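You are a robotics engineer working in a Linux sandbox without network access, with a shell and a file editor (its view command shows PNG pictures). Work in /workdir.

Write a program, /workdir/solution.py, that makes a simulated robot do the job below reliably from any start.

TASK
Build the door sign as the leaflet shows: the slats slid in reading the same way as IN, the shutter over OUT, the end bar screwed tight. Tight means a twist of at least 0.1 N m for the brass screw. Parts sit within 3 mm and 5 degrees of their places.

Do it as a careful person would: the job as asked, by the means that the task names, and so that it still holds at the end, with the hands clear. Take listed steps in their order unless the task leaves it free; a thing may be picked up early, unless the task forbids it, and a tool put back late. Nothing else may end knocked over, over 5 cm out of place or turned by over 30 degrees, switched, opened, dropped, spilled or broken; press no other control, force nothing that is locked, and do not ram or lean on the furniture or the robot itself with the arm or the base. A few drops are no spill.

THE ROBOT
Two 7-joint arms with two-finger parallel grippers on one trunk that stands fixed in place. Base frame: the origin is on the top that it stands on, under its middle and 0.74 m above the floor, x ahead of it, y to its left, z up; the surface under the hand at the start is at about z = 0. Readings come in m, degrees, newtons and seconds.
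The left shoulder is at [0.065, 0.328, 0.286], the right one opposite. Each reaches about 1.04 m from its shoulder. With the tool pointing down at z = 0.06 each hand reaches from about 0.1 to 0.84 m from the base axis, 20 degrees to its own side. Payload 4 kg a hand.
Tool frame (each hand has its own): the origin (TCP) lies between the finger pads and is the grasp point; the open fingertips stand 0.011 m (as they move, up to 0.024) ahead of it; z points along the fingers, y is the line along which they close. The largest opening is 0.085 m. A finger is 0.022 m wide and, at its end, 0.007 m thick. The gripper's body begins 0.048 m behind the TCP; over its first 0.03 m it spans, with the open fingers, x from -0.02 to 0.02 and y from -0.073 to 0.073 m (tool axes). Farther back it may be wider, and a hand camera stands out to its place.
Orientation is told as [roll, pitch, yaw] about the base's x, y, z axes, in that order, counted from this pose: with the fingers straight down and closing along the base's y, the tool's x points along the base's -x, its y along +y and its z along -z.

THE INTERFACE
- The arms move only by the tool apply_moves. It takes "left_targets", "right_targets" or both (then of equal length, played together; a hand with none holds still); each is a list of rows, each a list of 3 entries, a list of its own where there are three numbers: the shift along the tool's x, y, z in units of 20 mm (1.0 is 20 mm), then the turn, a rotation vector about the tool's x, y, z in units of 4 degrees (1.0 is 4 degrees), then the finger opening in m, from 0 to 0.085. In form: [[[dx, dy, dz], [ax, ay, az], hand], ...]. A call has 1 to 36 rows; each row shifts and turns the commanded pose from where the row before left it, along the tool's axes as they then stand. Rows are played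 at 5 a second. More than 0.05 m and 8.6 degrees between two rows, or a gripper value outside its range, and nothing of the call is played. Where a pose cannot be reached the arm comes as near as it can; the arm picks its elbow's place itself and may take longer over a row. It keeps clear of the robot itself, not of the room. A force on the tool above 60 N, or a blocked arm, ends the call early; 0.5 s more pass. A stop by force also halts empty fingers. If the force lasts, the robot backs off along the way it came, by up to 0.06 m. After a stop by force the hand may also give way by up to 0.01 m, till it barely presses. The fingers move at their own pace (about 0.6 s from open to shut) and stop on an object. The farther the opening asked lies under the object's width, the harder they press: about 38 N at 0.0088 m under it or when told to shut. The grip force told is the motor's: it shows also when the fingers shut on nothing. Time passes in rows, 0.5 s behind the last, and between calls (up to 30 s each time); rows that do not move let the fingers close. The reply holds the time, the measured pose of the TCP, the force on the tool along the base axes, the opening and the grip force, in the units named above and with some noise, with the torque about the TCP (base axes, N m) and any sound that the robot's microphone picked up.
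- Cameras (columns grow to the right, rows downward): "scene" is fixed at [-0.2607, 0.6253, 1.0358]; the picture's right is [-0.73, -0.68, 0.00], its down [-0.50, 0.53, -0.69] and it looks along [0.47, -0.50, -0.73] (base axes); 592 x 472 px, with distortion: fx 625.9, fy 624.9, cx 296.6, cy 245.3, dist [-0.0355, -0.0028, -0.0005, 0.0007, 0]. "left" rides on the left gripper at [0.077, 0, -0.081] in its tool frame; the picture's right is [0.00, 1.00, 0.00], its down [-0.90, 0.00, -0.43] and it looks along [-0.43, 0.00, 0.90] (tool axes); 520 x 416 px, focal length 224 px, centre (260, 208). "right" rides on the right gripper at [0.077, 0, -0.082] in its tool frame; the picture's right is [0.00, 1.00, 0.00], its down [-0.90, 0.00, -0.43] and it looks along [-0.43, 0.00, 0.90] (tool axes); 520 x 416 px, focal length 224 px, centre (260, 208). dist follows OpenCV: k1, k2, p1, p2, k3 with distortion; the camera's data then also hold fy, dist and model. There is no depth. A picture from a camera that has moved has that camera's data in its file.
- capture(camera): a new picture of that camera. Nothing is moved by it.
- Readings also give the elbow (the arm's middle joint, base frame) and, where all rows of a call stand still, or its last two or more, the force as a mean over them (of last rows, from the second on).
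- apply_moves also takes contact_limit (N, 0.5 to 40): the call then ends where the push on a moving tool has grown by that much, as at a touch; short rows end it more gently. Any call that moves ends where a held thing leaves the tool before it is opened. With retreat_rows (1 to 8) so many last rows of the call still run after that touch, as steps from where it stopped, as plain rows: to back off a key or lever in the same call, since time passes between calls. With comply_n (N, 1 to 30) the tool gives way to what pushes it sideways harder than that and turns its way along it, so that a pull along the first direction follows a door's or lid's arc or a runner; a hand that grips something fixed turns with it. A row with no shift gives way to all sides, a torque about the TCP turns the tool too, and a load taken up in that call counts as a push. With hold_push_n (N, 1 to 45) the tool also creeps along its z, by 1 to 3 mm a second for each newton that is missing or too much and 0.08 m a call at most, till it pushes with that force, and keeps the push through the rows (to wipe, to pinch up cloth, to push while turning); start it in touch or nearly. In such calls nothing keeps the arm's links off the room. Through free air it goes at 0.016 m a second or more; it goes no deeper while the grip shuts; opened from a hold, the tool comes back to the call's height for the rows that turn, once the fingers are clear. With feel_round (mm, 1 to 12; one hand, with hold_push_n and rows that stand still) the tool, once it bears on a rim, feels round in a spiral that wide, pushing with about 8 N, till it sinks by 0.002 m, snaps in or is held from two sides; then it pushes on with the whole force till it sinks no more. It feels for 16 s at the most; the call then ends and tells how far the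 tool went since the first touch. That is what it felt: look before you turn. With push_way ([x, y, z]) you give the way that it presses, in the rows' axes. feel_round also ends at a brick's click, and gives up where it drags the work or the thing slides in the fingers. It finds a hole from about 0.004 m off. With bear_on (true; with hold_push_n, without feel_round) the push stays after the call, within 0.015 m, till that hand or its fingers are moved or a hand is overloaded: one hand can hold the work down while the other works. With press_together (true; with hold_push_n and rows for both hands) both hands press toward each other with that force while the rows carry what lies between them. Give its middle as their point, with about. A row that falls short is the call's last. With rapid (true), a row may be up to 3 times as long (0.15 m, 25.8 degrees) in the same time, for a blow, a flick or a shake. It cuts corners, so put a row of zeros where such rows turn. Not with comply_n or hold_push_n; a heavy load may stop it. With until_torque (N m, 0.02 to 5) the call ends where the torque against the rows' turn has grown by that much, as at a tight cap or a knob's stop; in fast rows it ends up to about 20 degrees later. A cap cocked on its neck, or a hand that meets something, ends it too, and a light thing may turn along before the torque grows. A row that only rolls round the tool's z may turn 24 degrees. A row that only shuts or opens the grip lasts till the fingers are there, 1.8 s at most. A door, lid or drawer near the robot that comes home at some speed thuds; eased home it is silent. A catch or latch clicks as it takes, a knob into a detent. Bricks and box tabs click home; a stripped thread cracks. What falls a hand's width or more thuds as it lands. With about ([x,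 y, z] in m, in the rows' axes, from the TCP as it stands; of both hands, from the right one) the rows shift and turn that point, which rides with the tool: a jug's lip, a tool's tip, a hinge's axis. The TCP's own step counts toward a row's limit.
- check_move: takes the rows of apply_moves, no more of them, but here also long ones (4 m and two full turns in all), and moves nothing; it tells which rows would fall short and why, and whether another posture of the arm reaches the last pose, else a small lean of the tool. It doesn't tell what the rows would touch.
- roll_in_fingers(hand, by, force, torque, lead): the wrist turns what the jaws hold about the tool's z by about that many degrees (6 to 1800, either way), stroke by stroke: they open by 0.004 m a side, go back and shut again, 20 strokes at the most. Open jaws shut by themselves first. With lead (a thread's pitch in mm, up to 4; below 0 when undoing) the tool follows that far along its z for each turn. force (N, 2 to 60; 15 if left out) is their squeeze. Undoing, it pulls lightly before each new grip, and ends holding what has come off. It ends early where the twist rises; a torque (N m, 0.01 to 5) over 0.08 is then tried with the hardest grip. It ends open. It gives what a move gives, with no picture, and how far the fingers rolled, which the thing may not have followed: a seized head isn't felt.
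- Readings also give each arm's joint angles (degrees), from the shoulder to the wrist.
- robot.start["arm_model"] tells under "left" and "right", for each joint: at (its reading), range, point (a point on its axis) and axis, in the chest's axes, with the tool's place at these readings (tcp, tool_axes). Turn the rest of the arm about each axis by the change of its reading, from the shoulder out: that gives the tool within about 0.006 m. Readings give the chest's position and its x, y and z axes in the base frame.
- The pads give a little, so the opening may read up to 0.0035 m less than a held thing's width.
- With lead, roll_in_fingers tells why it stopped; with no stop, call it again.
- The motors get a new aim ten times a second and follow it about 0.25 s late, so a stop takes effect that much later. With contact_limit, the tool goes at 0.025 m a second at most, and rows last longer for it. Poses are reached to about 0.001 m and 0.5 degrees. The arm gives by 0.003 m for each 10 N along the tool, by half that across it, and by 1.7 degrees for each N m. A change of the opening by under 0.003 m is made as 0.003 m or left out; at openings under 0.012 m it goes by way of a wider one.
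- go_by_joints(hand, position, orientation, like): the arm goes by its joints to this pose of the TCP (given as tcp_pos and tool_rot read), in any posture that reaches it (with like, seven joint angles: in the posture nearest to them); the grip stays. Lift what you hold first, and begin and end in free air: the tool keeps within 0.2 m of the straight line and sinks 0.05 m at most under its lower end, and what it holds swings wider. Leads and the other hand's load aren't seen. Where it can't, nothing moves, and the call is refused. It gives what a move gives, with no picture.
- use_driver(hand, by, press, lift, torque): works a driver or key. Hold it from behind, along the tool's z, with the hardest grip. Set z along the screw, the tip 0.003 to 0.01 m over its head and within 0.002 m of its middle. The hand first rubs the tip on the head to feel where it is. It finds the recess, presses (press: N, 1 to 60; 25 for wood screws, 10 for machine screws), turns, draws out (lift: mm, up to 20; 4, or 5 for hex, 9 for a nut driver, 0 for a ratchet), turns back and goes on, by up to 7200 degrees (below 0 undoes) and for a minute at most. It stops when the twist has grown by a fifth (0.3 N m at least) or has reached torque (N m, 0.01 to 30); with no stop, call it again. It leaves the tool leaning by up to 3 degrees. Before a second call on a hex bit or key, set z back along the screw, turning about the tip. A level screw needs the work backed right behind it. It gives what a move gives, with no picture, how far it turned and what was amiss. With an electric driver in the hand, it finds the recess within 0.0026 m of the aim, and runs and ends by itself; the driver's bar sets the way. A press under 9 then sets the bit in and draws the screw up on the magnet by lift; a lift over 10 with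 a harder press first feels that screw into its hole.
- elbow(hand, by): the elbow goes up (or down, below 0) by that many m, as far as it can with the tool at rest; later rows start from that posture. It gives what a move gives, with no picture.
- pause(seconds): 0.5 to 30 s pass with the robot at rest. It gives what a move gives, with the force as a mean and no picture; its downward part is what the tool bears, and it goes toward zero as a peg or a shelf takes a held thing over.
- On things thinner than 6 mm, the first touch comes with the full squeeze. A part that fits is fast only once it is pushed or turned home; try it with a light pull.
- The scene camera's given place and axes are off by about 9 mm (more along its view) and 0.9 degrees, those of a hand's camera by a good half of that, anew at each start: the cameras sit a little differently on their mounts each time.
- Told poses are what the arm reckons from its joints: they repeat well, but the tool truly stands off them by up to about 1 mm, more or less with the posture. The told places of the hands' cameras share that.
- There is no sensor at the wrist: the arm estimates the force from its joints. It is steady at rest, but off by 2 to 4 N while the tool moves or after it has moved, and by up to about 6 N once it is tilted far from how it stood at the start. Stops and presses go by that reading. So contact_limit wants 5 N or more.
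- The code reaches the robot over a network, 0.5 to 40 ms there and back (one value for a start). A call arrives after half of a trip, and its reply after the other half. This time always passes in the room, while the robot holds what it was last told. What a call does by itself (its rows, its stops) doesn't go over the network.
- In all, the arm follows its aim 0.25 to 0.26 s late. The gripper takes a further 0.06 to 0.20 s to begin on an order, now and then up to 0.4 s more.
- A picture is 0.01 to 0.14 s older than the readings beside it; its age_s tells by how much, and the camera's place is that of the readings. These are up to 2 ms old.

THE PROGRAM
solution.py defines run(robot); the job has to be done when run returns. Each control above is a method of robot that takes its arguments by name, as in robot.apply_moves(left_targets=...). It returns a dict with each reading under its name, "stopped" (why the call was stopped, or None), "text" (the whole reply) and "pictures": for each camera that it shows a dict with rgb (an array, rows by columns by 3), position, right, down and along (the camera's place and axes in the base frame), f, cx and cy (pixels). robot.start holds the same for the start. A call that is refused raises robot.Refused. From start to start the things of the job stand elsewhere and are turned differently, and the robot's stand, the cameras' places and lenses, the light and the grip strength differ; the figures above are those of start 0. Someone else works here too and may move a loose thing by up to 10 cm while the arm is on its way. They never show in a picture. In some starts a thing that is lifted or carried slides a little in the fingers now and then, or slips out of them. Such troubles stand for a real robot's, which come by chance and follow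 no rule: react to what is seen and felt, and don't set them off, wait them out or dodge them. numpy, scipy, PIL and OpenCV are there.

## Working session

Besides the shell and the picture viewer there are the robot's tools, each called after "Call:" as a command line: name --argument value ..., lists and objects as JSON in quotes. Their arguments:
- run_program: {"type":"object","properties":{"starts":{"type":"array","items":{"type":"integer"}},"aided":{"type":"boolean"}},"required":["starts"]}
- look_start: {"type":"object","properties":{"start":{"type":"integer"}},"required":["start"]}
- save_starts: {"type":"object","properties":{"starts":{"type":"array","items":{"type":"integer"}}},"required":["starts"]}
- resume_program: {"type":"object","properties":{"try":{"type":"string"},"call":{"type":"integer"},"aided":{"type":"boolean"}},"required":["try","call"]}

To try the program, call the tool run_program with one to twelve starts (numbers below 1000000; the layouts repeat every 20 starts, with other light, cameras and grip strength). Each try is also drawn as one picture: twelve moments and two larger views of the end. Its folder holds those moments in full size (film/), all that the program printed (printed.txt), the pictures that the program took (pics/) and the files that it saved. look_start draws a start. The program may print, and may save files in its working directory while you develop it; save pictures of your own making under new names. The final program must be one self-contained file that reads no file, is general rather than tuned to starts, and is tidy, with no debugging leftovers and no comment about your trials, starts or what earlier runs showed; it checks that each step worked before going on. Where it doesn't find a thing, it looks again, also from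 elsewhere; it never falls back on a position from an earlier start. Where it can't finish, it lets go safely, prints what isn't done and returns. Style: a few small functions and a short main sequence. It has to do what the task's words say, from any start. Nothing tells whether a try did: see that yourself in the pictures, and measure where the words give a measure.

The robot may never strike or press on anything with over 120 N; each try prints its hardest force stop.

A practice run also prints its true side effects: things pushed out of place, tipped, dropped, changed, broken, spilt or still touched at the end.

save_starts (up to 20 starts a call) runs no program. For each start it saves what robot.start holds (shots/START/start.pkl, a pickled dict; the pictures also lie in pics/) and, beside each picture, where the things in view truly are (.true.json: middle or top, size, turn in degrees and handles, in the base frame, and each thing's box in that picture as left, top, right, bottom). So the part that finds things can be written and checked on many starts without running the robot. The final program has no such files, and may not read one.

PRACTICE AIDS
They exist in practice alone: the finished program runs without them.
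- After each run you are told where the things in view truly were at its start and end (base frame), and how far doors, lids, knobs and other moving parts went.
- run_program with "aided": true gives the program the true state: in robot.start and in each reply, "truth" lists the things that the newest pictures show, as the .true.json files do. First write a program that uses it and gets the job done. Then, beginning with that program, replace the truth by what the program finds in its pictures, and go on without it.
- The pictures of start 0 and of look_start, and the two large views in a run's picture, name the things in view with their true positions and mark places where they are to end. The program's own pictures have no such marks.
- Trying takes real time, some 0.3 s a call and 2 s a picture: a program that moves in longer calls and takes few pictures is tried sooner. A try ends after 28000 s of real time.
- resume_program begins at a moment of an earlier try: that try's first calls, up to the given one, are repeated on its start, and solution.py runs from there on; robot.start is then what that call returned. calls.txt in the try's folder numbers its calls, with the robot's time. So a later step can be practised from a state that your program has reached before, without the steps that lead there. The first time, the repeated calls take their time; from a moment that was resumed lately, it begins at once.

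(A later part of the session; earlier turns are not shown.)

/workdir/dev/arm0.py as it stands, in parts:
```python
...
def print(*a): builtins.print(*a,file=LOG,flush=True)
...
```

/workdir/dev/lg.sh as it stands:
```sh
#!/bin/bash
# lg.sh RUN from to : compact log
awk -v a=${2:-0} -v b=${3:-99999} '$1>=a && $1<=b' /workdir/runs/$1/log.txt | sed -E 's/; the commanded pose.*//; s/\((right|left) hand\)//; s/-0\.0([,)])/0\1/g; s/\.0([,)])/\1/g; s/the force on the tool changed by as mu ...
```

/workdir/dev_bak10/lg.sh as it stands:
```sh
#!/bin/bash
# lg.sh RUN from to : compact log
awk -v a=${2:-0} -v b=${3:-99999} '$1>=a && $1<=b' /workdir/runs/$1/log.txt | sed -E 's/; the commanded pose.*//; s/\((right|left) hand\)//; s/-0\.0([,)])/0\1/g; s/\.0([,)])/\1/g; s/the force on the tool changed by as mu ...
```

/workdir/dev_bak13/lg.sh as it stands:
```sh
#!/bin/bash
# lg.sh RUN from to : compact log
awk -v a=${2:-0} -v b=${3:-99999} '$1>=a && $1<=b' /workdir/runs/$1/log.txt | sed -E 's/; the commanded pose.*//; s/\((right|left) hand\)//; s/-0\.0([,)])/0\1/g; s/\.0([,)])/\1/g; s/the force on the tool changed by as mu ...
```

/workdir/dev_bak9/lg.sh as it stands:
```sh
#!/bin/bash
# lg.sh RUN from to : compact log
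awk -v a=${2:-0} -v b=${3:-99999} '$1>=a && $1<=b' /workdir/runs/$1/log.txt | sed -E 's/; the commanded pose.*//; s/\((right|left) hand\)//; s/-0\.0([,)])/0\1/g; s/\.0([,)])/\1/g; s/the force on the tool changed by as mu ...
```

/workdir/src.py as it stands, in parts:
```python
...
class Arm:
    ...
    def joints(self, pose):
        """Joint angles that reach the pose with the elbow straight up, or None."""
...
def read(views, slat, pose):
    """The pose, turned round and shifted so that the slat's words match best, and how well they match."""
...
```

```bash
cd /workdir; cat dev/log.py; cat dev/ed.py; ls runs | tail -14; cat /tmp/sv2.py; cat /tmp/b2.py
```

```text
import builtins, pickle, time, traceback
import types as _types
_J = open('joints.txt', 'w'); _ARMS = []
_L = open('log.txt', 'w'); _T = {}; _N = [0]; _D = [0]; _V = []; _H = []; _NOW = [0]
_NAMES = {'board': 'door sign board', 'screw': 'brass screw', 'screwdriver': 'cross screwdriver'}
def log(*a): builtins.print('%4d %4.0f' % (_N[0], _NOW[0]), ' ' * _D[0], *a, file=_L, flush=True)
def _p(p): return '(%.1f,%.1f,%.1f,%.1f%s)' % (*p[:3, 3] * 1e3, heading(p), ' p%.0f' % np.degrees(np.arcsin(p[2, 0])) if abs(p[2, 0]) > .02 else '')
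def _s(x):
    if isinstance(x, (Thing,)): return x.name
    if isinstance(x, Arm): return x.side[0].upper()
    if isinstance(x, View): return 'v%d' % x.n
    if isinstance(x, Hands): return ''
    if isinstance(x, np.ndarray): return _p(x) if x.shape == (4, 4) else '' if x.size > 20 else str(np.round(x, 3).tolist())
    if isinstance(x, (float, np.floating)): return '%.4g' % x
    if isinstance(x, (list, tuple)): return '[' + ','.join(map(_s, x)) + ']' if len(x) < 5 else '[%d]' % len(x)
    return '' if callable(x) else str(x)
def _true(th):
    t = _T.get(_NAMES.get(th.name, th.name))
    if t: return frame(*t['centre'], t['yaw'] + (90 if th.name == 'end bar' else 0))
def _err(th):
    T = _true(th)
    if T is None or th.pose is None: return '' if th.pose is None else _p(th.pose)
    d = np.linalg.inv(th.pose @ frame(.011 * (th.top < .005))) @ T
    return _p(th.pose) + ' true' + _p(d) + (' standing' if th.top > .02 else ' facedown' if th.face_down else '') + ' tilt%s' % _T[_NAMES.get(th.name, th.name)].get('tilt')
def _wrap(owner, name, enter=True, extra=None):
    f = getattr(owner, name) if owner else globals()[name]
    def g(*a, **k):
        head = name + ' ' + ' '.join(_s(x) for x in a)
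        if enter: log(head)
        _D[0] += 1
        try: r = f(*a, **k)
        finally: _D[0] -= 1
        if r is not None or extra: log(name if enter else head, '->', _s(r), extra(*a) if extra else '')
        return r
    setattr(owner, name, g) if owner else globals().__setitem__(name, g)
def _inboard():
    B = _true(_H[0].board)
    return '' if B is None else ' '.join(th.name[:2] + _p(np.linalg.inv(frame(*B[:2, 3], 0, heading(B))) @ _true(th)) for th in _H[0].things[1:] if _true(th) is not None and np.linalg.norm((_true(th) - B)[:2, 3]) < .17)
def _tru(arm):
    r = arm.reply; s = ' Fz%.0f Mz%.2f tip%.1f' % (r[arm.side + '_ft_force'][2], r[arm.side + '_moment'][2], (arm.pose @ arm.held @ DRIVER_LYING)[2, 3] * 1e3)
    if 'brass screw' not in _T: return s
    B = _T['door sign board']; S = _T['brass screw']; D = _T['cross screwdriver']
    return s + ' screw %.0f z%.0f foot %.0f' % (wrap(S['yaw'] - B['yaw']), S['centre'][2] * 1e3, D['foot_top_z'][0] * 1e3)
def _heldtrue(h, arm, v):
    T = _true(arm.load); P = arm.pose @ arm.held
    return (_s([screw_length(v) * 1e3, screw_length(arm.reference) * 1e3]) if arm.load.name == 'screw' else '') + str(np.round(creep(arm.reference, v, arm.load, arm.held), 2).tolist()) + ('' if T is None else ' true' + _p(np.linalg.inv(P) @ T) + ' tilt %s' % _T[_NAMES.get(arm.load.name, arm.load.name)].get('tilt'))
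_wrap(Hands, 'close_on', False, lambda h, a, *r: 'w%.1f f%.1f' % (a.width * 1e3, a.reply[a.side + '_gripper_force']))
for _n in ('survey', 'find', 'pick', 'carry', 'lay', 'turn_over', 'bring', 'feel', 'clear_lane', 'shove'): _wrap(Hands, _n)
_wrap(Hands, 'inspect', False, lambda *a: _inboard())
_wrap(Hands, 'calibrate', True, lambda h, a: _s(a.mount * 1e3) + _err(h.board))
_wrap(Hands, 'locate', False, lambda h, v, th, *a: _err(th))
_wrap(Hands, 'confirm', False, lambda h, v, th: 's%.2f ' % _SH[-1] + _err(th))
_wrap(Hands, 'follow', False, lambda h, v: 's%.2f ' % max(_SH[-8:]) + _err(h.board) + (_tru(v[0].arm) if v[0].arm.load is h.things[6] else ''))
_wrap(Hands, 'steady', False, _heldtrue)
_wrap(Hands, 'shift', False)
_wrap(Arm, 'untangle', False, lambda a: a.side)
_anchor = Arm.anchor
def _anchor2(a):
    q = a.reply[a.side + '_joint angles']
    if abs(q[2]) > 45 or q[5] < 0: log('posture', a.side, np.round(q).astype(int).tolist())
    _anchor(a)
Arm.anchor = _anchor2
_pa = Hands.put_aside
def _pa2(h, arm, *a):
    if arm.load: log('put_aside', arm.load.name)
    return _pa(h, arm, *a)
Hands.put_aside = _pa2
_route = Bench.route
def _route2(b, arm, goal):
    r = _route(b, arm, goal)
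    if r[0].any() or r[1]: log('route', _s(r))
    return r
Bench.route = _route2
for _n in ('start_in_track', 'push_home', 'set_bar', 'lower_bar', 'lift_out', 'stand_screw', 'tighten', 'roll_down', 'roll_over', 'gauge_tip', 'drive', 'stroke', 'put_back'): _wrap(None, _n)
_hole = dark_spot
def dark_spot(v, p, *a):
    r = _hole(v, p, *a); log('hole', _s(v), None if r is None else _s((np.linalg.inv(p) @ r)[:2, 3] * 1e3)); return r
_SH = []; _refine = refine
def refine(*a, **k):
    r = _refine(*a, **k); _SH.append(r[1]); return r
_look = Hands.look
def _look2(h, arm):
    v = _look(h, arm); v.n = _N[0]
    _V.append(dict(n=v.n, side=arm.side, pose=arm.pose, width=arm.width, mount=arm.mount, lever=arm.lever, held=arm.held, load=arm.load and arm.load.name, truth=dict(_T), poses={t.name: t.pose for t in h.things}))
    pickle.dump(_V, open('views.pkl', 'wb')); return v
Hands.look = _look2
_init = Hands.__init__
def _init2(h, robot): _init(h, robot); _H.append(h); _ARMS.extend(h.arms)
Hands.__init__ = _init2
_play = Arm.play
def _near(arm, poses):
    L, M = _T.get('leaflet'), _T.get('mug'); worst = {}
    for P in poses:
        pts = moved(P, HAND_SHAPE[:, :3]); rad = HAND_SHAPE[:, 3]
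        if arm.load: c = moved(P @ arm.held, arm.load.corners); pts = np.vstack([pts, c]); rad = np.append(rad, np.zeros(len(c)))
        if L:
            x, y, z = moved(np.linalg.inv(frame(*L['centre'][:2], 0, L['yaw'])), pts).T
            out = np.array([abs(x) - .21, (-(y + .0965) + .44 * z) * .915, z - .265])
            d = np.where(out.max(0) < 0, out.max(0), np.linalg.norm(np.maximum(out, 0), axis=0)) - rad
            worst['leaflet'] = min(worst.get('leaflet', (1,)), (d.min(), int(d.argmin())))
        if M:
            out = np.array([np.linalg.norm(pts[:, :2] - M['centre'][:2], axis=1) - .055, pts[:, 2] - .095])
            d = np.linalg.norm(np.maximum(out, 0), axis=0) - rad
            worst['mug'] = min(worst.get('mug', (1,)), (d.min(), int(d.argmin())))
    for k, v in worst.items():
        if v[0] < .015: log('NEAR', k, '%.0f' % (v[0] * 1e3), 'point', v[1], _p(poses[-1]))
def _play2(arm, poses, **k):
    _near(arm, poses)
    n0 = _N[0]; r = _play(arm, poses, **k)
    if not r and 'torque' in str(arm.stopped): log('firm', 'w%.1f' % (arm.width * 1e3), arm.reply[arm.side + '_gripper_force'], arm.reply[arm.side + '_moment'][2])
    elif not r and 'as much as was asked' in str(arm.stopped): log('touch', arm.side[0], _s(np.round((arm.pose - poses[-1])[:3, 3] * 1e3, 1)), 'tip %.1f' % ((arm.pose[2, 3] - fingertip(arm.width)) * 1e3), 'w%.1f' % (arm.width * 1e3))
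    elif not r: log('!', arm.side[0], 'wanted', _p(poses[-1]), 'at', _p(arm.pose), 'w%.1f' % (arm.width * 1e3), arm.stopped, np.round(arm.reply[arm.side + '_joint angles']).astype(int).tolist() if not arm.stopped else '')
    return r
Arm.play = _play2
class _Robot:
    def __init__(self, robot): self.r, self.start, self.Refused = robot, robot.start, robot.Refused
    def __getattr__(self, name):
        def call(**k):
            r = getattr(self.r, name)(**k); _N[0] += 1; _NOW[0] = r.get('time', _NOW[0])
            for t in r.get('truth') or (): _T[t['name']] = t
            for side in ('left', 'right'):
                if side + '_targets' in k or k.get('hand') == side:
                    A = [a for a in _ARMS if a.side == side]; P = None
                    if A:
                        b = _types.SimpleNamespace(side=side); Arm.note(b, r); P = b.pose; e = r[side + '_elbow'][:2] - A[0].base; w = moved(P, [0, 0, -HAND])[:2] - A[0].base; q = A[0].joints(P)
                        builtins.print(_N[0], side[0], name[:5], len(k.get(side + '_targets', ())), np.round(r[side + '_joint angles']).astype(int).tolist(), None if q is None else np.round(q).astype(int).tolist(), 'R%.0f dev%.0f lat%.0f' % (np.linalg.norm(e) * 1e3, wrap(bearing(e) - bearing(w)), (w[0] * e[1] - w[1] * e[0]) / np.linalg.norm(w) * 1e3), _p(P), file=_J, flush=True)
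            for side in ('left', 'right') if 'leaflet' in _T and 'left_elbow' in r else ():
                L = _T.setdefault('wall', _T['leaflet']); gap = .1035 - moved(np.linalg.inv(frame(*L['centre'][:2], 0, L['yaw'])), r[side + '_elbow'])[1]
                if gap < .12 and name != 'capture': log('WALL', side, '%.0f' % (gap * 1e3), np.round(r[side + '_joint angles']).astype(int).tolist())
            if name == 'elbow': log('elbow', k['hand'], np.round(r[k['hand'] + '_joint angles']).astype(int).tolist(), r['stopped'] or '')
            if name == 'roll_in_fingers': log('roll', r.get('fingers rolled'), 'xyz', r[k['hand'] + '_tcp_pos'], 'q7', r[k['hand'] + '_joint angles'][6], r['stopped'] or '', *[l for l in r['text'].split('\n') if 'sound' in l][:3])
            return r
        return call
_run = run
def run(robot):
    for t in robot.start.get('truth') or (): _T[t['name']] = t
    try: _run(_Robot(robot))
    except Exception: log(traceback.format_exc()); raise
    log('END', _inboard())
def sub(path, old, new, count=1):
    path='/workdir/dev/'+path; s=open(path).read(); assert old in s, (path, old[:60]); open(path,'w').write(s.replace(old,new,count))
def between(path, a, b, new):
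    path='/workdir/dev/'+path; s=open(path).read(); i=s.index(a); j=s.index(b,i) if b else len(s); open(path,'w').write(s[:i]+new+s[j:])
P1,P2,P3,P4,P5='p1_arm.py','p2_see.py','p3_bench.py','p4_hands.py','p5_job.py'
067_start0
068_start0
069_start122
069_start123
069_start124
069_start125
069_start127
069_start133
069_start141
069_start146
069_start149
069_start150
069_start154
069_start158
import sys; sys.path.insert(0,'/workdir/dev'); sys.path.insert(0,'/tmp')
from rv import *
import re
def setup(name):
    R=Run(name); start=int(name.split('start')[1].split('_')[0])
    first=pickle.load(open('/workdir/shots/%d/start.pkl'%(start%20),'rb'))
    h=Hands(types.SimpleNamespace(start=first))
    log=open(R.dir+'/log.txt').read().split('\n')
    cal=[(int(l.split()[0]),l) for l in log if 'calibrate ->' in l]
    if not cal: return None
    ends=cal[-1][0]
    sides=[{'L':'left','R':'right'}[l.split()[-1]] for l in log if re.search(r'calibrate  [LR]$',l)]
    mounts={s:np.array(eval(re.search(r'(\[-?[\d.]+, [^\]]*\])',l).group(1)))/1e3 for s,(_,l) in zip(sides,cal)}
    allv=[R[v['n']] for v in R.V if v['n']<=ends]
    h.board.pose=true(allv[-1],h.board)
    h.bench=Bench(allv[:6],h.things,h.arms)
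    views=[v for v in allv if v.arm.side in mounts]
    for v in views: v.arm.mount=mounts[v.arm.side]
    return h,views
if __name__=='__main__':
  for d in sorted(glob.glob('/workdir/runs/'+sys.argv[1])):
    r=setup(os.path.basename(d))
    if r is None: print(d,'none'); continue
    h,views=r; out=[]
    for th in h.things[1:]:
        ok=h.locate(views,th,h.board.pose[:2,3],.55,.1); T=true(views[-1],th)
        if not ok: out.append(th.name[:6]+' MISSING'); th.pose=T; continue
        e=np.linalg.inv(th.pose@frame(.011*(th.top<.005)))@T
        a=wrap(heading(e)); a=wrap(2*a)/2 if th.symmetry==180 else a
        if np.linalg.norm(e[:2,3])>.005 or abs(a)>8: out.append('%s(%.0f,%.0f,%.0f)'%(th.name[:6]+th.name[-1],*e[:2,3]*1e3,a))
    print(d[-12:],' '.join(out),flush=True)
import sys; sys.path.insert(0,'/workdir/dev')
from rv import *
for d in sorted(glob.glob('/workdir/runs/06[345]*')):
    try:
        R=Run(os.path.basename(d)); views=[R[v['n']] for v in R.V[:6]]
    except Exception as e: print(d,e); continue
    b=things()[0]; T=true(views[-1],b)
    out=[]
    for score,rough in search(views,b,np.array([.3,0]),.85)[:3]:
        e=np.linalg.inv(T)@rough
        if score<.03: continue
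        fs=[fit(views,b,g) for g in rough@np.array([frame(),*b.doubts])]
        p,s=max(fs,key=lambda f:f[1]); e2=np.linalg.inv(T)@p
        out.append('%.2f%s s%.2f e(%.0f,%.0f,%.0f)'%(score,'*' if np.linalg.norm(e[:2,3])<.03 else '',s,*e2[:2,3]*1e3,heading(e2)))
    print(d[-12:],' | '.join(out),flush=True)
```

```bash
cd /workdir; R=$(ls -d runs/069*149*); echo $R; ls $R; W=170 dev/lg.sh $(basename $R) 255 330 | head -120; awk '$1>=262 && $1<=300' $R/joints.txt | cut -c1-200
```

```text
runs/069_start149
calls.txt
film
film.png
joints.txt
log.txt
pics
printed.txt
solution.py
views.pkl
255 408 feel -> 0.02608 
255 408 stand_screw screw
255 408 bring screw [7] 0.026
255 408 pick R screw (-11.5,0,25,0.0 p50)
273 434 route [[0.16, 0, 0, 0, 0.0],False]
278 443 elbow right [6, 34, -26, 117, 79, -12, -41] 
282 446 locate [v282] screw [0.443, -0.009] 0.13 OK (442,-8.4,0,91.1) true(-0.6,-0.2,4,-63.1) tilt82
282 446 confirm v282 screw OK s0.76 (442,-8.3,0,91.2) true(-0.7,-0.2,4,-63.2) tilt82
284 448 confirm v284 screw OK s0.85 (442.1,-8.5,0,91.4) true(-0.5,-0.2,4,-63.4) tilt82
287 451 confirm v287 screw NO s0.35 (442.3,-8.5,0,91.7) true(-0.5,0,4,-61.7) tilt82
287 451 close_on R screw (-11.5,0,25,0.0 p50) OK w10.5 f26.9
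287 451 pick OK 
287 451 carry R (262.9,65.9,0,134.8)
293 457 carry OK 
294 457 confirm v294 board OK s0.88 (196.9,4.2,0,44.8) true(-0.1,-0.2,12,0.2) tilt0
294 457 hole v294 [0, 0.918]
294 457 steady R v294 OK [24.2,23][[-0.25, 0.73], [-0.25, 0.77], [0.5, 0.65], [0, 0.41], [-0.75, 0.69]] true(11.4,-0.2,4.2,-25.1 p47) tilt 32
294 457 bring -> [R,(70,-5.1,49.3,90.0 p-82)] 
296 460 elbow right [93, 42, 32, 101, 168, -47, -104] 
298 461 elbow right [104, 49, 39, 96, 173, -55, -113] 
300 463 elbow right [106, 51, 40, 94, 174, -58, -115] 
301 464 ! r wanted (233.6,66.7,75.5,134.8 p-32) at (236.4,66.8,75,135.0 p-29) w10.5 None [106, 51, 40, 94, 174, -58, -115]
303 468 ! r wanted (233.6,66.7,66.5,134.8 p-32) at (236.4,66.8,75.1,135.0 p-29) w10.5 None [106, 51, 40, 94, 174, -58, -115]
304 468 ! r wanted (233.6,66.7,55,134.8 p-32) at (236.4,66.7,75,135.0 p-29) w10.5 stopped in row 2 : the arm was blocked (arm near the robot's body)
307 472 ! r wanted (232.2,68.1,66.5,134.8 p-32) at (236.4,66.6,78.7,135.0 p-29) w10.5 None [106, 50, 40, 94, 175, -58, -115]
308 473 ! r wanted (232.2,68.1,55,134.8 p-32) at (236.5,66.5,77.7,135.0 p-29) w10.5 stopped in row 2 : the arm was blocked (arm near the robot's body)
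311 476 ! r wanted (235,65.3,66.5,134.8 p-32) at (236.4,66.5,81.8,135.0 p-29) w10.5 None [106, 50, 40, 94, 175, -59, -115]
313 481 ! r wanted (235,65.3,55,134.8 p-32) at (236.2,66.3,78.9,135.0 p-29) w10.5 None [106, 50, 40, 94, 174, -58, -115]
316 484 ! r wanted (232.1,65.3,66.5,134.8 p-32) at (236.4,66.7,82.9,135.2 p-29) w10.5 None [106, 50, 40, 94, 175, -59, -115]
318 489 ! r wanted (232.1,65.3,55,134.8 p-32) at (236.4,66.3,81.8,135.2 p-29) w10.5 None [106, 50, 40, 94, 175, -59, -115]
321 492 ! r wanted (235,68.1,66.5,134.8 p-32) at (236.1,66.2,85.9,135.2 p-29) w10.5 None [106, 50, 41, 94, 175, -60, -115]
323 498 ! r wanted (235,68.1,55,134.8 p-32) at (236.1,66.2,85.9,135.2 p-29) w10.5 None [106, 50, 41, 94, 175, -60, -115]
326 501 ! r wanted (230.7,66.7,66.5,134.8 p-32) at (236.4,66.4,89.5,135.2 p-29) w10.5 None [106, 50, 41, 94, 175, -60, -115]
328 507 ! r wanted (230.7,66.7,55,134.8 p-32) at (236.3,66.4,89.4,134.9 p-29) w10.5 None [107, 50, 41, 94, 175, -60, -115]
262 l apply 8 [28, -39, 42, 125, 25, 87, -145] [-62, -17, 0, 124, 0, 74, -89] R264 dev89 lat264 (145.0,482.7,289.7,151.0)
263 l apply 2 [18, -42, 42, 125, 27, 89, -151] [-76, -17, 0, 124, 0, 74, -89] R280 dev84 lat279 (104.0,499.7,289.4,165.4)
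264 l apply 2 [6, -43, 42, 125, 27, 90, -153] [-90, -17, 0, 124, 0, 74, -90] R284 dev83 lat282 (60.6,505.2,289.7,-179.9)
265 l apply 1 [6, -43, 42, 125, 27, 90, -153] [-90, -17, 0, 124, 0, 74, -91] R283 dev83 lat281 (60.6,505.1,289.8,-179.9)
266 r apply 2 [6, -36, 42, 125, 23, 84, -139] [-76, -17, 0, 124, 0, 74, -89] R242 dev-96 lat-241 (100.5,-499.7,289.1,-165.6)
267 r apply 2 [15, -33, 41, 125, 21, 82, -134] [-62, -18, 0, 124, 0, 74, -90] R224 dev-102 lat-219 (141.4,-483.5,289.0,-151.6)
268 r apply 8 [42, -23, 28, 125, 11, 76, -112] [-4, -18, 0, 124, 0, 74, -91] R161 dev-133 lat-118 (232.0,-342.0,289.2,-94.2)
269 r apply 7 [60, -19, 13, 124, 5, 74, -100] [40, -18, 0, 124, 0, 74, -91] R136 dev-158 lat-52 (193.8,-220.8,289.3,-51.4)
270 r apply 5 [60, -19, 14, 124, 5, 74, -100] [39, -18, 0, 124, 0, 74, -91] R136 dev-157 lat-52 (193.8,-220.9,289.3,-51.5)
271 r apply 4 [58, -3, 18, 113, 1, 70, -92] [39, -2, 0, 112, 0, 70, -91] R21 dev-146 lat-12 (276.3,-155.4,289.6,-51.5)
272 r apply 5 [58, -3, 18, 113, 1, 70, -92] [39, -2, 0, 112, 0, 70, -91] R21 dev-146 lat-12 (276.3,-155.4,289.6,-51.5)
273 r go_by 0 [58, -3, 18, 113, 1, 70, -92] [39, -2, 0, 112, 0, 70, -91] R21 dev-146 lat-12 (276.3,-155.4,289.6,-51.5)
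274 r apply 8 [54, 23, 11, 97, 12, 48, -51] [47, 23, 0, 97, 17, 49, -56] R163 dev6 lat16 (452.8,-12.7,223.9,1.0 p18)
275 r apply 6 [32, 26, -8, 110, 15, 12, -13] [39, 26, 0, 111, -3, 12, 4] R184 dev-8 lat-25 (498.0,23.8,175.5,40.1 p32)
276 r apply 2 [13, 31, -26, 114, 19, 3, 2] [32, 28, 0, 115, -77, 12, 93] R212 dev-21 lat-76 (496.7,22.4,159.4,52.9 p36)
277 r apply 2 [-5, 40, -44, 117, 29, 0, 13] [25, 31, 0, 118, -95, 25, 129] R265 dev-32 lat-139 (487.8,14.4,143.3,65.8 p41)
278 r elbow 0 [6, 34, -26, 117, 79, -12, -41] [25, 31, 0, 118, -99, 25, 132] R235 dev-20 lat-79 (493.3,16.5,144.8,66.0 p42)
279 r apply 2 [2, 38, -22, 118, 94, -26, -38] [17, 36, 0, 119, -91, 39, 143] R259 dev-17 lat-76 (469.1,0.4,127.1,79.1 p46)
280 r apply 2 [-4, 44, -20, 116, 108, -38, -33] [10, 42, 0, 116, -80, 50, 151] R290 dev-15 lat-77 (443.9,-20.3,110.2,91.9 p50)
281 r apply 1 [-4, 44, -20, 116, 108, -38, -33] [10, 42, 0, 116, -80, 50, 151] R291 dev-15 lat-76 (443.3,-20.5,109.9,91.8 p50)
283 r apply 3 [-5, 53, -22, 116, 100, -33, -20] [11, 50, 0, 117, -88, 49, 162] R334 dev-16 lat-94 (442.1,-19.7,53.2,91.2 p50)
285 r apply 7 [-5, 57, -22, 116, 96, -31, -14] [11, 54, 0, 116, -91, 49, 167] R352 dev-17 lat-101 (442.5,-19.4,24.5,91.2 p50)
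286 r apply 1 [-5, 57, -22, 115, 97, -32, -15] [11, 54, 0, 116, -90, 49, 167] R352 dev-16 lat-99 (442.6,-19.4,24.5,91.7 p50)
288 r apply 5 [-4, 53, -22, 116, 100, -33, -20] [11, 50, 0, 116, -88, 49, 163] R335 dev-16 lat-93 (442.4,-19.6,50.6,91.7 p50)
289 r apply 2 [10, 45, -15, 114, 115, -31, -40] [21, 44, 0, 115, -74, 40, 147] R298 dev-12 lat-60 (405.1,6.0,56.8,101.3 p39)
290 r apply 2 [29, 40, -4, 111, 131, -33, -59] [32, 40, 0, 111, -52, 35, 123] R269 dev-4 lat-19 (366.4,29.0,61.5,110.8 p27)
291 r apply 2 [48, 37, 6, 109, 145, -36, -74] [44, 37, 0, 109, -30, 34, 101] R254 dev3 lat12 (325.1,47.4,65.6,120.1 p17)
292 r apply 2 [66, 37, 15, 106, 157, -38, -87] [56, 36, 0, 106, -9, 36, 81] R253 dev9 lat39 (284.5,61.1,67.3,129.9 p6)
293 r apply 2 [77, 37, 21, 106, 160, -40, -90] [63, 36, 0, 105, 0, 38, 72] R257 dev13 lat57 (263.0,66.6,68.1,134.8)
295 r apply 2 [96, 43, 37, 102, 163, -48, -100] [72, 39, 0, 101, 16, 48, 51] R291 dev22 lat110 (251.2,67.7,71.2,134.8 p-13)
296 r elbow 0 [93, 42, 32, 101, 168, -47, -104] [72, 39, 0, 101, 16, 48, 51] R284 dev19 lat92 (251.5,67.2,71.1,134.8 p-13)
297 r apply 2 [105, 50, 42, 96, 171, -56, -111] [80, 44, 0, 95, 24, 59, 39] R323 dev24 lat130 (239.1,67.0,74.5,134.5 p-26)
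298 r elbow 0 [104, 49, 39, 96, 173, -55, -113] [80, 44, 0, 95, 24, 59, 39] R318 dev22 lat120 (239.3,66.9,74.1,134.5 p-26)
299 r apply 2 [106, 51, 40, 94, 174, -58, -115] [82, 45, 0, 93, 26, 62, 37] R328 dev22 lat125 (236.3,66.7,75.0,135.0 p-29)
300 r elbow 0 [106, 51, 40, 94, 174, -58, -115] [82, 45, 0, 93, 26, 62, 37] R327 dev22 lat124 (236.4,66.8,75.1,135.0 p-29)
```

```bash
cd /workdir; python3 - <<'E'
import glob,re
for d in sorted(glob.glob('runs/06[59]_*')):
    try: L=open(d+'/joints.txt').read().split('\n')
    except: continue
    out=[];prev={}
    for l in L:
        m=re.match(r'(\d+) (\w) (\w+) (\d+) (\[.*?\]) (\[.*?\]|None) .*(\(.*\))',l)
        if not m: continue
        q=eval(m[5]);p=eval(m[6]); s=m[2]
        if q[5]<0<=prev.get(s,1): out.append('FLIP@%s%s'%(m[1],m[7]))
        prev[s]=q[5]
        if p and p[5]<22: out.append('%s:%d/%d'%(m[1],p[5],q[5]))
    print(d[5:],' '.join(out)[:900])
E
```

```text
069_start122 209:21/25 211:19/22 212:18/21 213:16/19 215:16/19 216:19/22 223:20/22 224:10/12 225:10/12 271:17/17 273:17/17 274:13/14 275:13/14 282:21/22 283:19/20 284:17/18 285:13/14 286:18/19 309:13/13 311:6/6 312:6/6 314:16/16 315:16/16 316:17/18 317:20/21 318:20/22 319:21/24 343:13/12 344:16/10 345:16/10 719:18/19 720:12/12 721:21/11 722:21/12 866:13/13 867:16/9 868:16/12 1107:12/12 1108:15/8 1109:15/8
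069_start123 121:15/15 137:21/21 138:21/21 141:21/21 147:21/21 148:14/14 231:21/25 233:15/19 234:15/19 236:21/25 237:19/24 238:19/24 239:19/21 240:19/22 241:19/22 242:19/23 243:20/24 244:21/25 275:19/20 319:20/20 350:21/21 351:19/19 357:19/20 358:18/19 359:18/20 360:18/19 361:17/17 362:18/19 363:18/18 364:18/20 365:18/19 366:17/18 367:17/18 368:17/18 369:18/24 370:17/22 371:17/20 372:17/19 373:17/19 374:17/18 375:17/17 376:17/19 377:17/20 378:17/19 379:17/19 380:18/19 381:18/18 382:18/19 383:18/19 384:18/19 385:18/24 386:18/23 387:18/20 388:18/20 389:18/19 390:17/17 391:17/19 392:17/19 393:18/21 394:17/20 395:18/23 396:17/21 397:17/20 398:17/19 399:17/18 400:17/18 401:17/17 402:17/19 403:17/18 404:17/18 405:16/23 406:17/22 407:17/19 408:17/19 409:17/18 410:18/18 411:18/20 412:18/21 413:18/21 414:18/21 415:18/23 416:18/22 417:18/20 418:17/20 419:18/19 420:17/17 421:17/18 422:17/19 423:17/18 424:17/24 
069_start124 121:15/16 146:15/15 156:18/18 157:18/18 248:20/18 282:20/20 288:20/22 289:19/22 290:20/22 291:20/22 292:19/20 293:19/19 294:19/20 295:19/20 296:19/26 297:18/24 298:18/21 299:19/20 300:18/20 301:19/18 302:19/20 303:19/21 304:18/21 305:19/24 306:19/23 307:19/22 308:19/21 309:19/20 310:18/18 311:18/20 312:18/20 313:18/19 314:18/26 315:19/25 316:19/22 317:19/21 318:19/21 319:19/20 320:19/19 321:18/20 322:19/21 323:19/21 324:19/25 325:19/23 326:19/21 327:19/20 328:19/19 329:19/20 330:19/22 331:18/22 332:19/24 333:19/22 334:19/22 335:19/21 336:19/20 337:18/18 338:18/20 339:18/20 340:18/20 341:19/24 342:19/23 343:19/20 344:18/19 345:18/18 346:18/19 347:18/20 348:18/21 349:18/21 350:18/21 351:18/23 352:19/23 353:19/21 354:19/21 355:19/20 356:19/19 357:19/21 358:19/21 359:19/21 360:20/21 361:19/20 362:18/20 363:18/25 364:18/23 365:18/20 366:19/20 367:19/19 368:19/19 369:19/21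 370:19/22 371:19/22 
069_start125 235:21/23 236:21/24
069_start127 158:17/18 160:13/14 161:12/12 162:16/16 164:16/16 165:20/20 214:17/17 216:15/15 217:14/14 218:18/18 220:18/18 221:21/21 271:21/22 274:21/22 275:20/21 282:16/17 340:20/22 341:16/15 342:16/14 357:9/11 358:10/19 359:10/16 360:18/25 361:18/19 517:17/23 519:15/19 520:15/19 522:17/23 613:20/21 614:18/22 630:16/18 631:15/18 632:16/18
069_start133 135:18/18 177:20/23 178:17/19 179:11/13 180:11/13 184:17/20 186:11/13 187:11/13 189:17/20 190:20/22 202:18/18 224:21/22 225:21/22 226:20/21 227:20/21 228:20/21 235:17/18 236:17/18 245:21/22 246:18/18 247:18/18 254:17/17 255:17/17 500:15/15 501:16/10 544:16/10 546:13/5 547:13/5 549:16/10 712:21/22 713:19/20 714:16/17 715:20/21 769:19/19 770:15/15 771:15/15
069_start141 106:18/19 108:11/12 109:11/12 184:20/24 213:19/21 214:17/20 215:18/20 217:18/20 218:21/23 222:18/20 223:18/20 224:18/20 237:20/20 238:20/20 242:21/24 243:21/25 244:21/27 245:21/25 246:21/26 262:20/22 263:20/22 270:20/22 271:20/22 294:17/19 375:17/16 377:11/10 378:11/10 380:20/19 400:20/22 402:13/15 403:13/15 405:20/22 480:13/18 481:17/23 621:19/19 622:19/19 664:15/14 665:17/8 666:17/9 FLIP@786(345.2,-882.6,106.3,-54.2 p35) 786:7/-6 787:10/-22 788:10/-17 833:19/21 834:19/21
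069_start146 177:19/19 179:12/12 180:12/12 182:18/18 261:21/18 424:17/17 425:14/9
069_start149 127:21/22 129:17/18 130:16/17 131:16/16 133:17/17 134:16/17 135:20/20 139:18/18 140:17/18 141:17/17 170:21/22 171:21/22 173:21/22 209:21/22 210:21/22 275:12/12 276:12/3 FLIP@278(493.3,16.5,144.8,66.0 p42)
069_start150 127:21/22 128:18/22 129:18/22 149:19/20 151:16/15 237:18/18 238:11/11 239:16/16 277:19/24 278:19/21 280:17/19 281:16/17 282:13/15 284:13/15 285:18/19 286:21/23 287:21/22 291:19/23 292:11/14 293:11/15 327:20/23 328:19/22 329:17/20 331:17/20 332:21/23 339:15/18 340:15/18 360:21/22 361:20/21 363:20/21 368:19/20 369:19/20 370:19/19 621:15/15 622:16/11
069_start154 203:19/20 205:17/18 206:16/17 207:14/16 209:14/16 210:18/20 211:21/23 213:17/19 214:12/13 215:12/13 316:19/15 317:10/14 318:10/15 319:11/17 320:13/20 321:13/17 322:15/19 323:15/16 324:16/18 325:18/20 326:17/20 497:21/17 532:17/4 FLIP@533(407.8,-33.1,111.4,-39.4 p29) 533:5/-5 534:8/-18 535:19/-28 FLIP@574(409.0,-34.2,113.0,-40.8 p29) 574:4/-2 575:9/-17 576:21/-28 615:16/7 FLIP@616(408.6,-34.7,112.5,-40.8 p29) 616:4/-8 617:10/-20 618:21/-30 FLIP@657(410.2,-33.9,112.4,-40.6 p29) 657:3/-8 658:10/-20 659:21/-30 FLIP@698(409.2,-34.1,113.3,-40.7 p29) 698:4/-7 699:10/-20 700:21/-30 FLIP@739(409.4,-33.7,112.2,-40.8 p29) 739:4/-3 740:9/-18 741:20/-28 FLIP@780(410.4,-33.7,112.1,-40.5 p29) 780:4/-4 781:9/-16 782:20/-27 FLIP@821(409.6,-34.5,112.9,-40.7 p29) 821:4/-8 822:9/-20 823:20/-30 FLIP@862(409.7,-34.5,112.1,-40.4 p29) 862:4/-7 863:10/-20 864:20/-30 FLIP@903(409.5,-34.9,112.6,-40.8 p29) 903:4/-3
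069_start158 251:20/22 252:20/22 313:20/24 315:14/18 316:14/18 318:20/24 353:12/11 354:9/13 355:9/16 356:10/18 357:12/19 358:12/17 359:14/20 360:14/17 361:16/19 362:17/21 363:18/22 364:18/22 381:19/20 382:18/18 383:15/16 384:18/18 388:21/24 389:14/18 390:13/17 391:14/18 392:14/18 393:14/18 394:13/18 395:13/17 396:14/16 397:14/15 398:13/14 399:14/14 400:14/15 401:14/16 402:14/16 403:14/16 404:13/14 405:14/14 406:13/16 407:14/16 408:13/16 409:13/18 410:14/18 411:14/16 412:14/15 413:13/14 414:14/14 415:14/16 416:14/16 417:14/16 418:13/12 419:13/14 420:13/15 421:13/15 422:13/15 423:13/18 424:14/18 425:14/16 426:14/16 427:13/14 428:13/14 429:14/14 430:14/15 431:13/15 432:14/19 433:14/18 434:14/16 435:14/15 436:14/15 437:13/13 438:13/15 439:13/15 440:13/15 441:13/18 442:13/17 443:13/16 444:13/15 445:13/14 446:13/14 447:13/13 448:13/14 449:13/14 450:14/18 451:14/17 452:14/16 453:14/16 454:14/15 455:14/14 45
```

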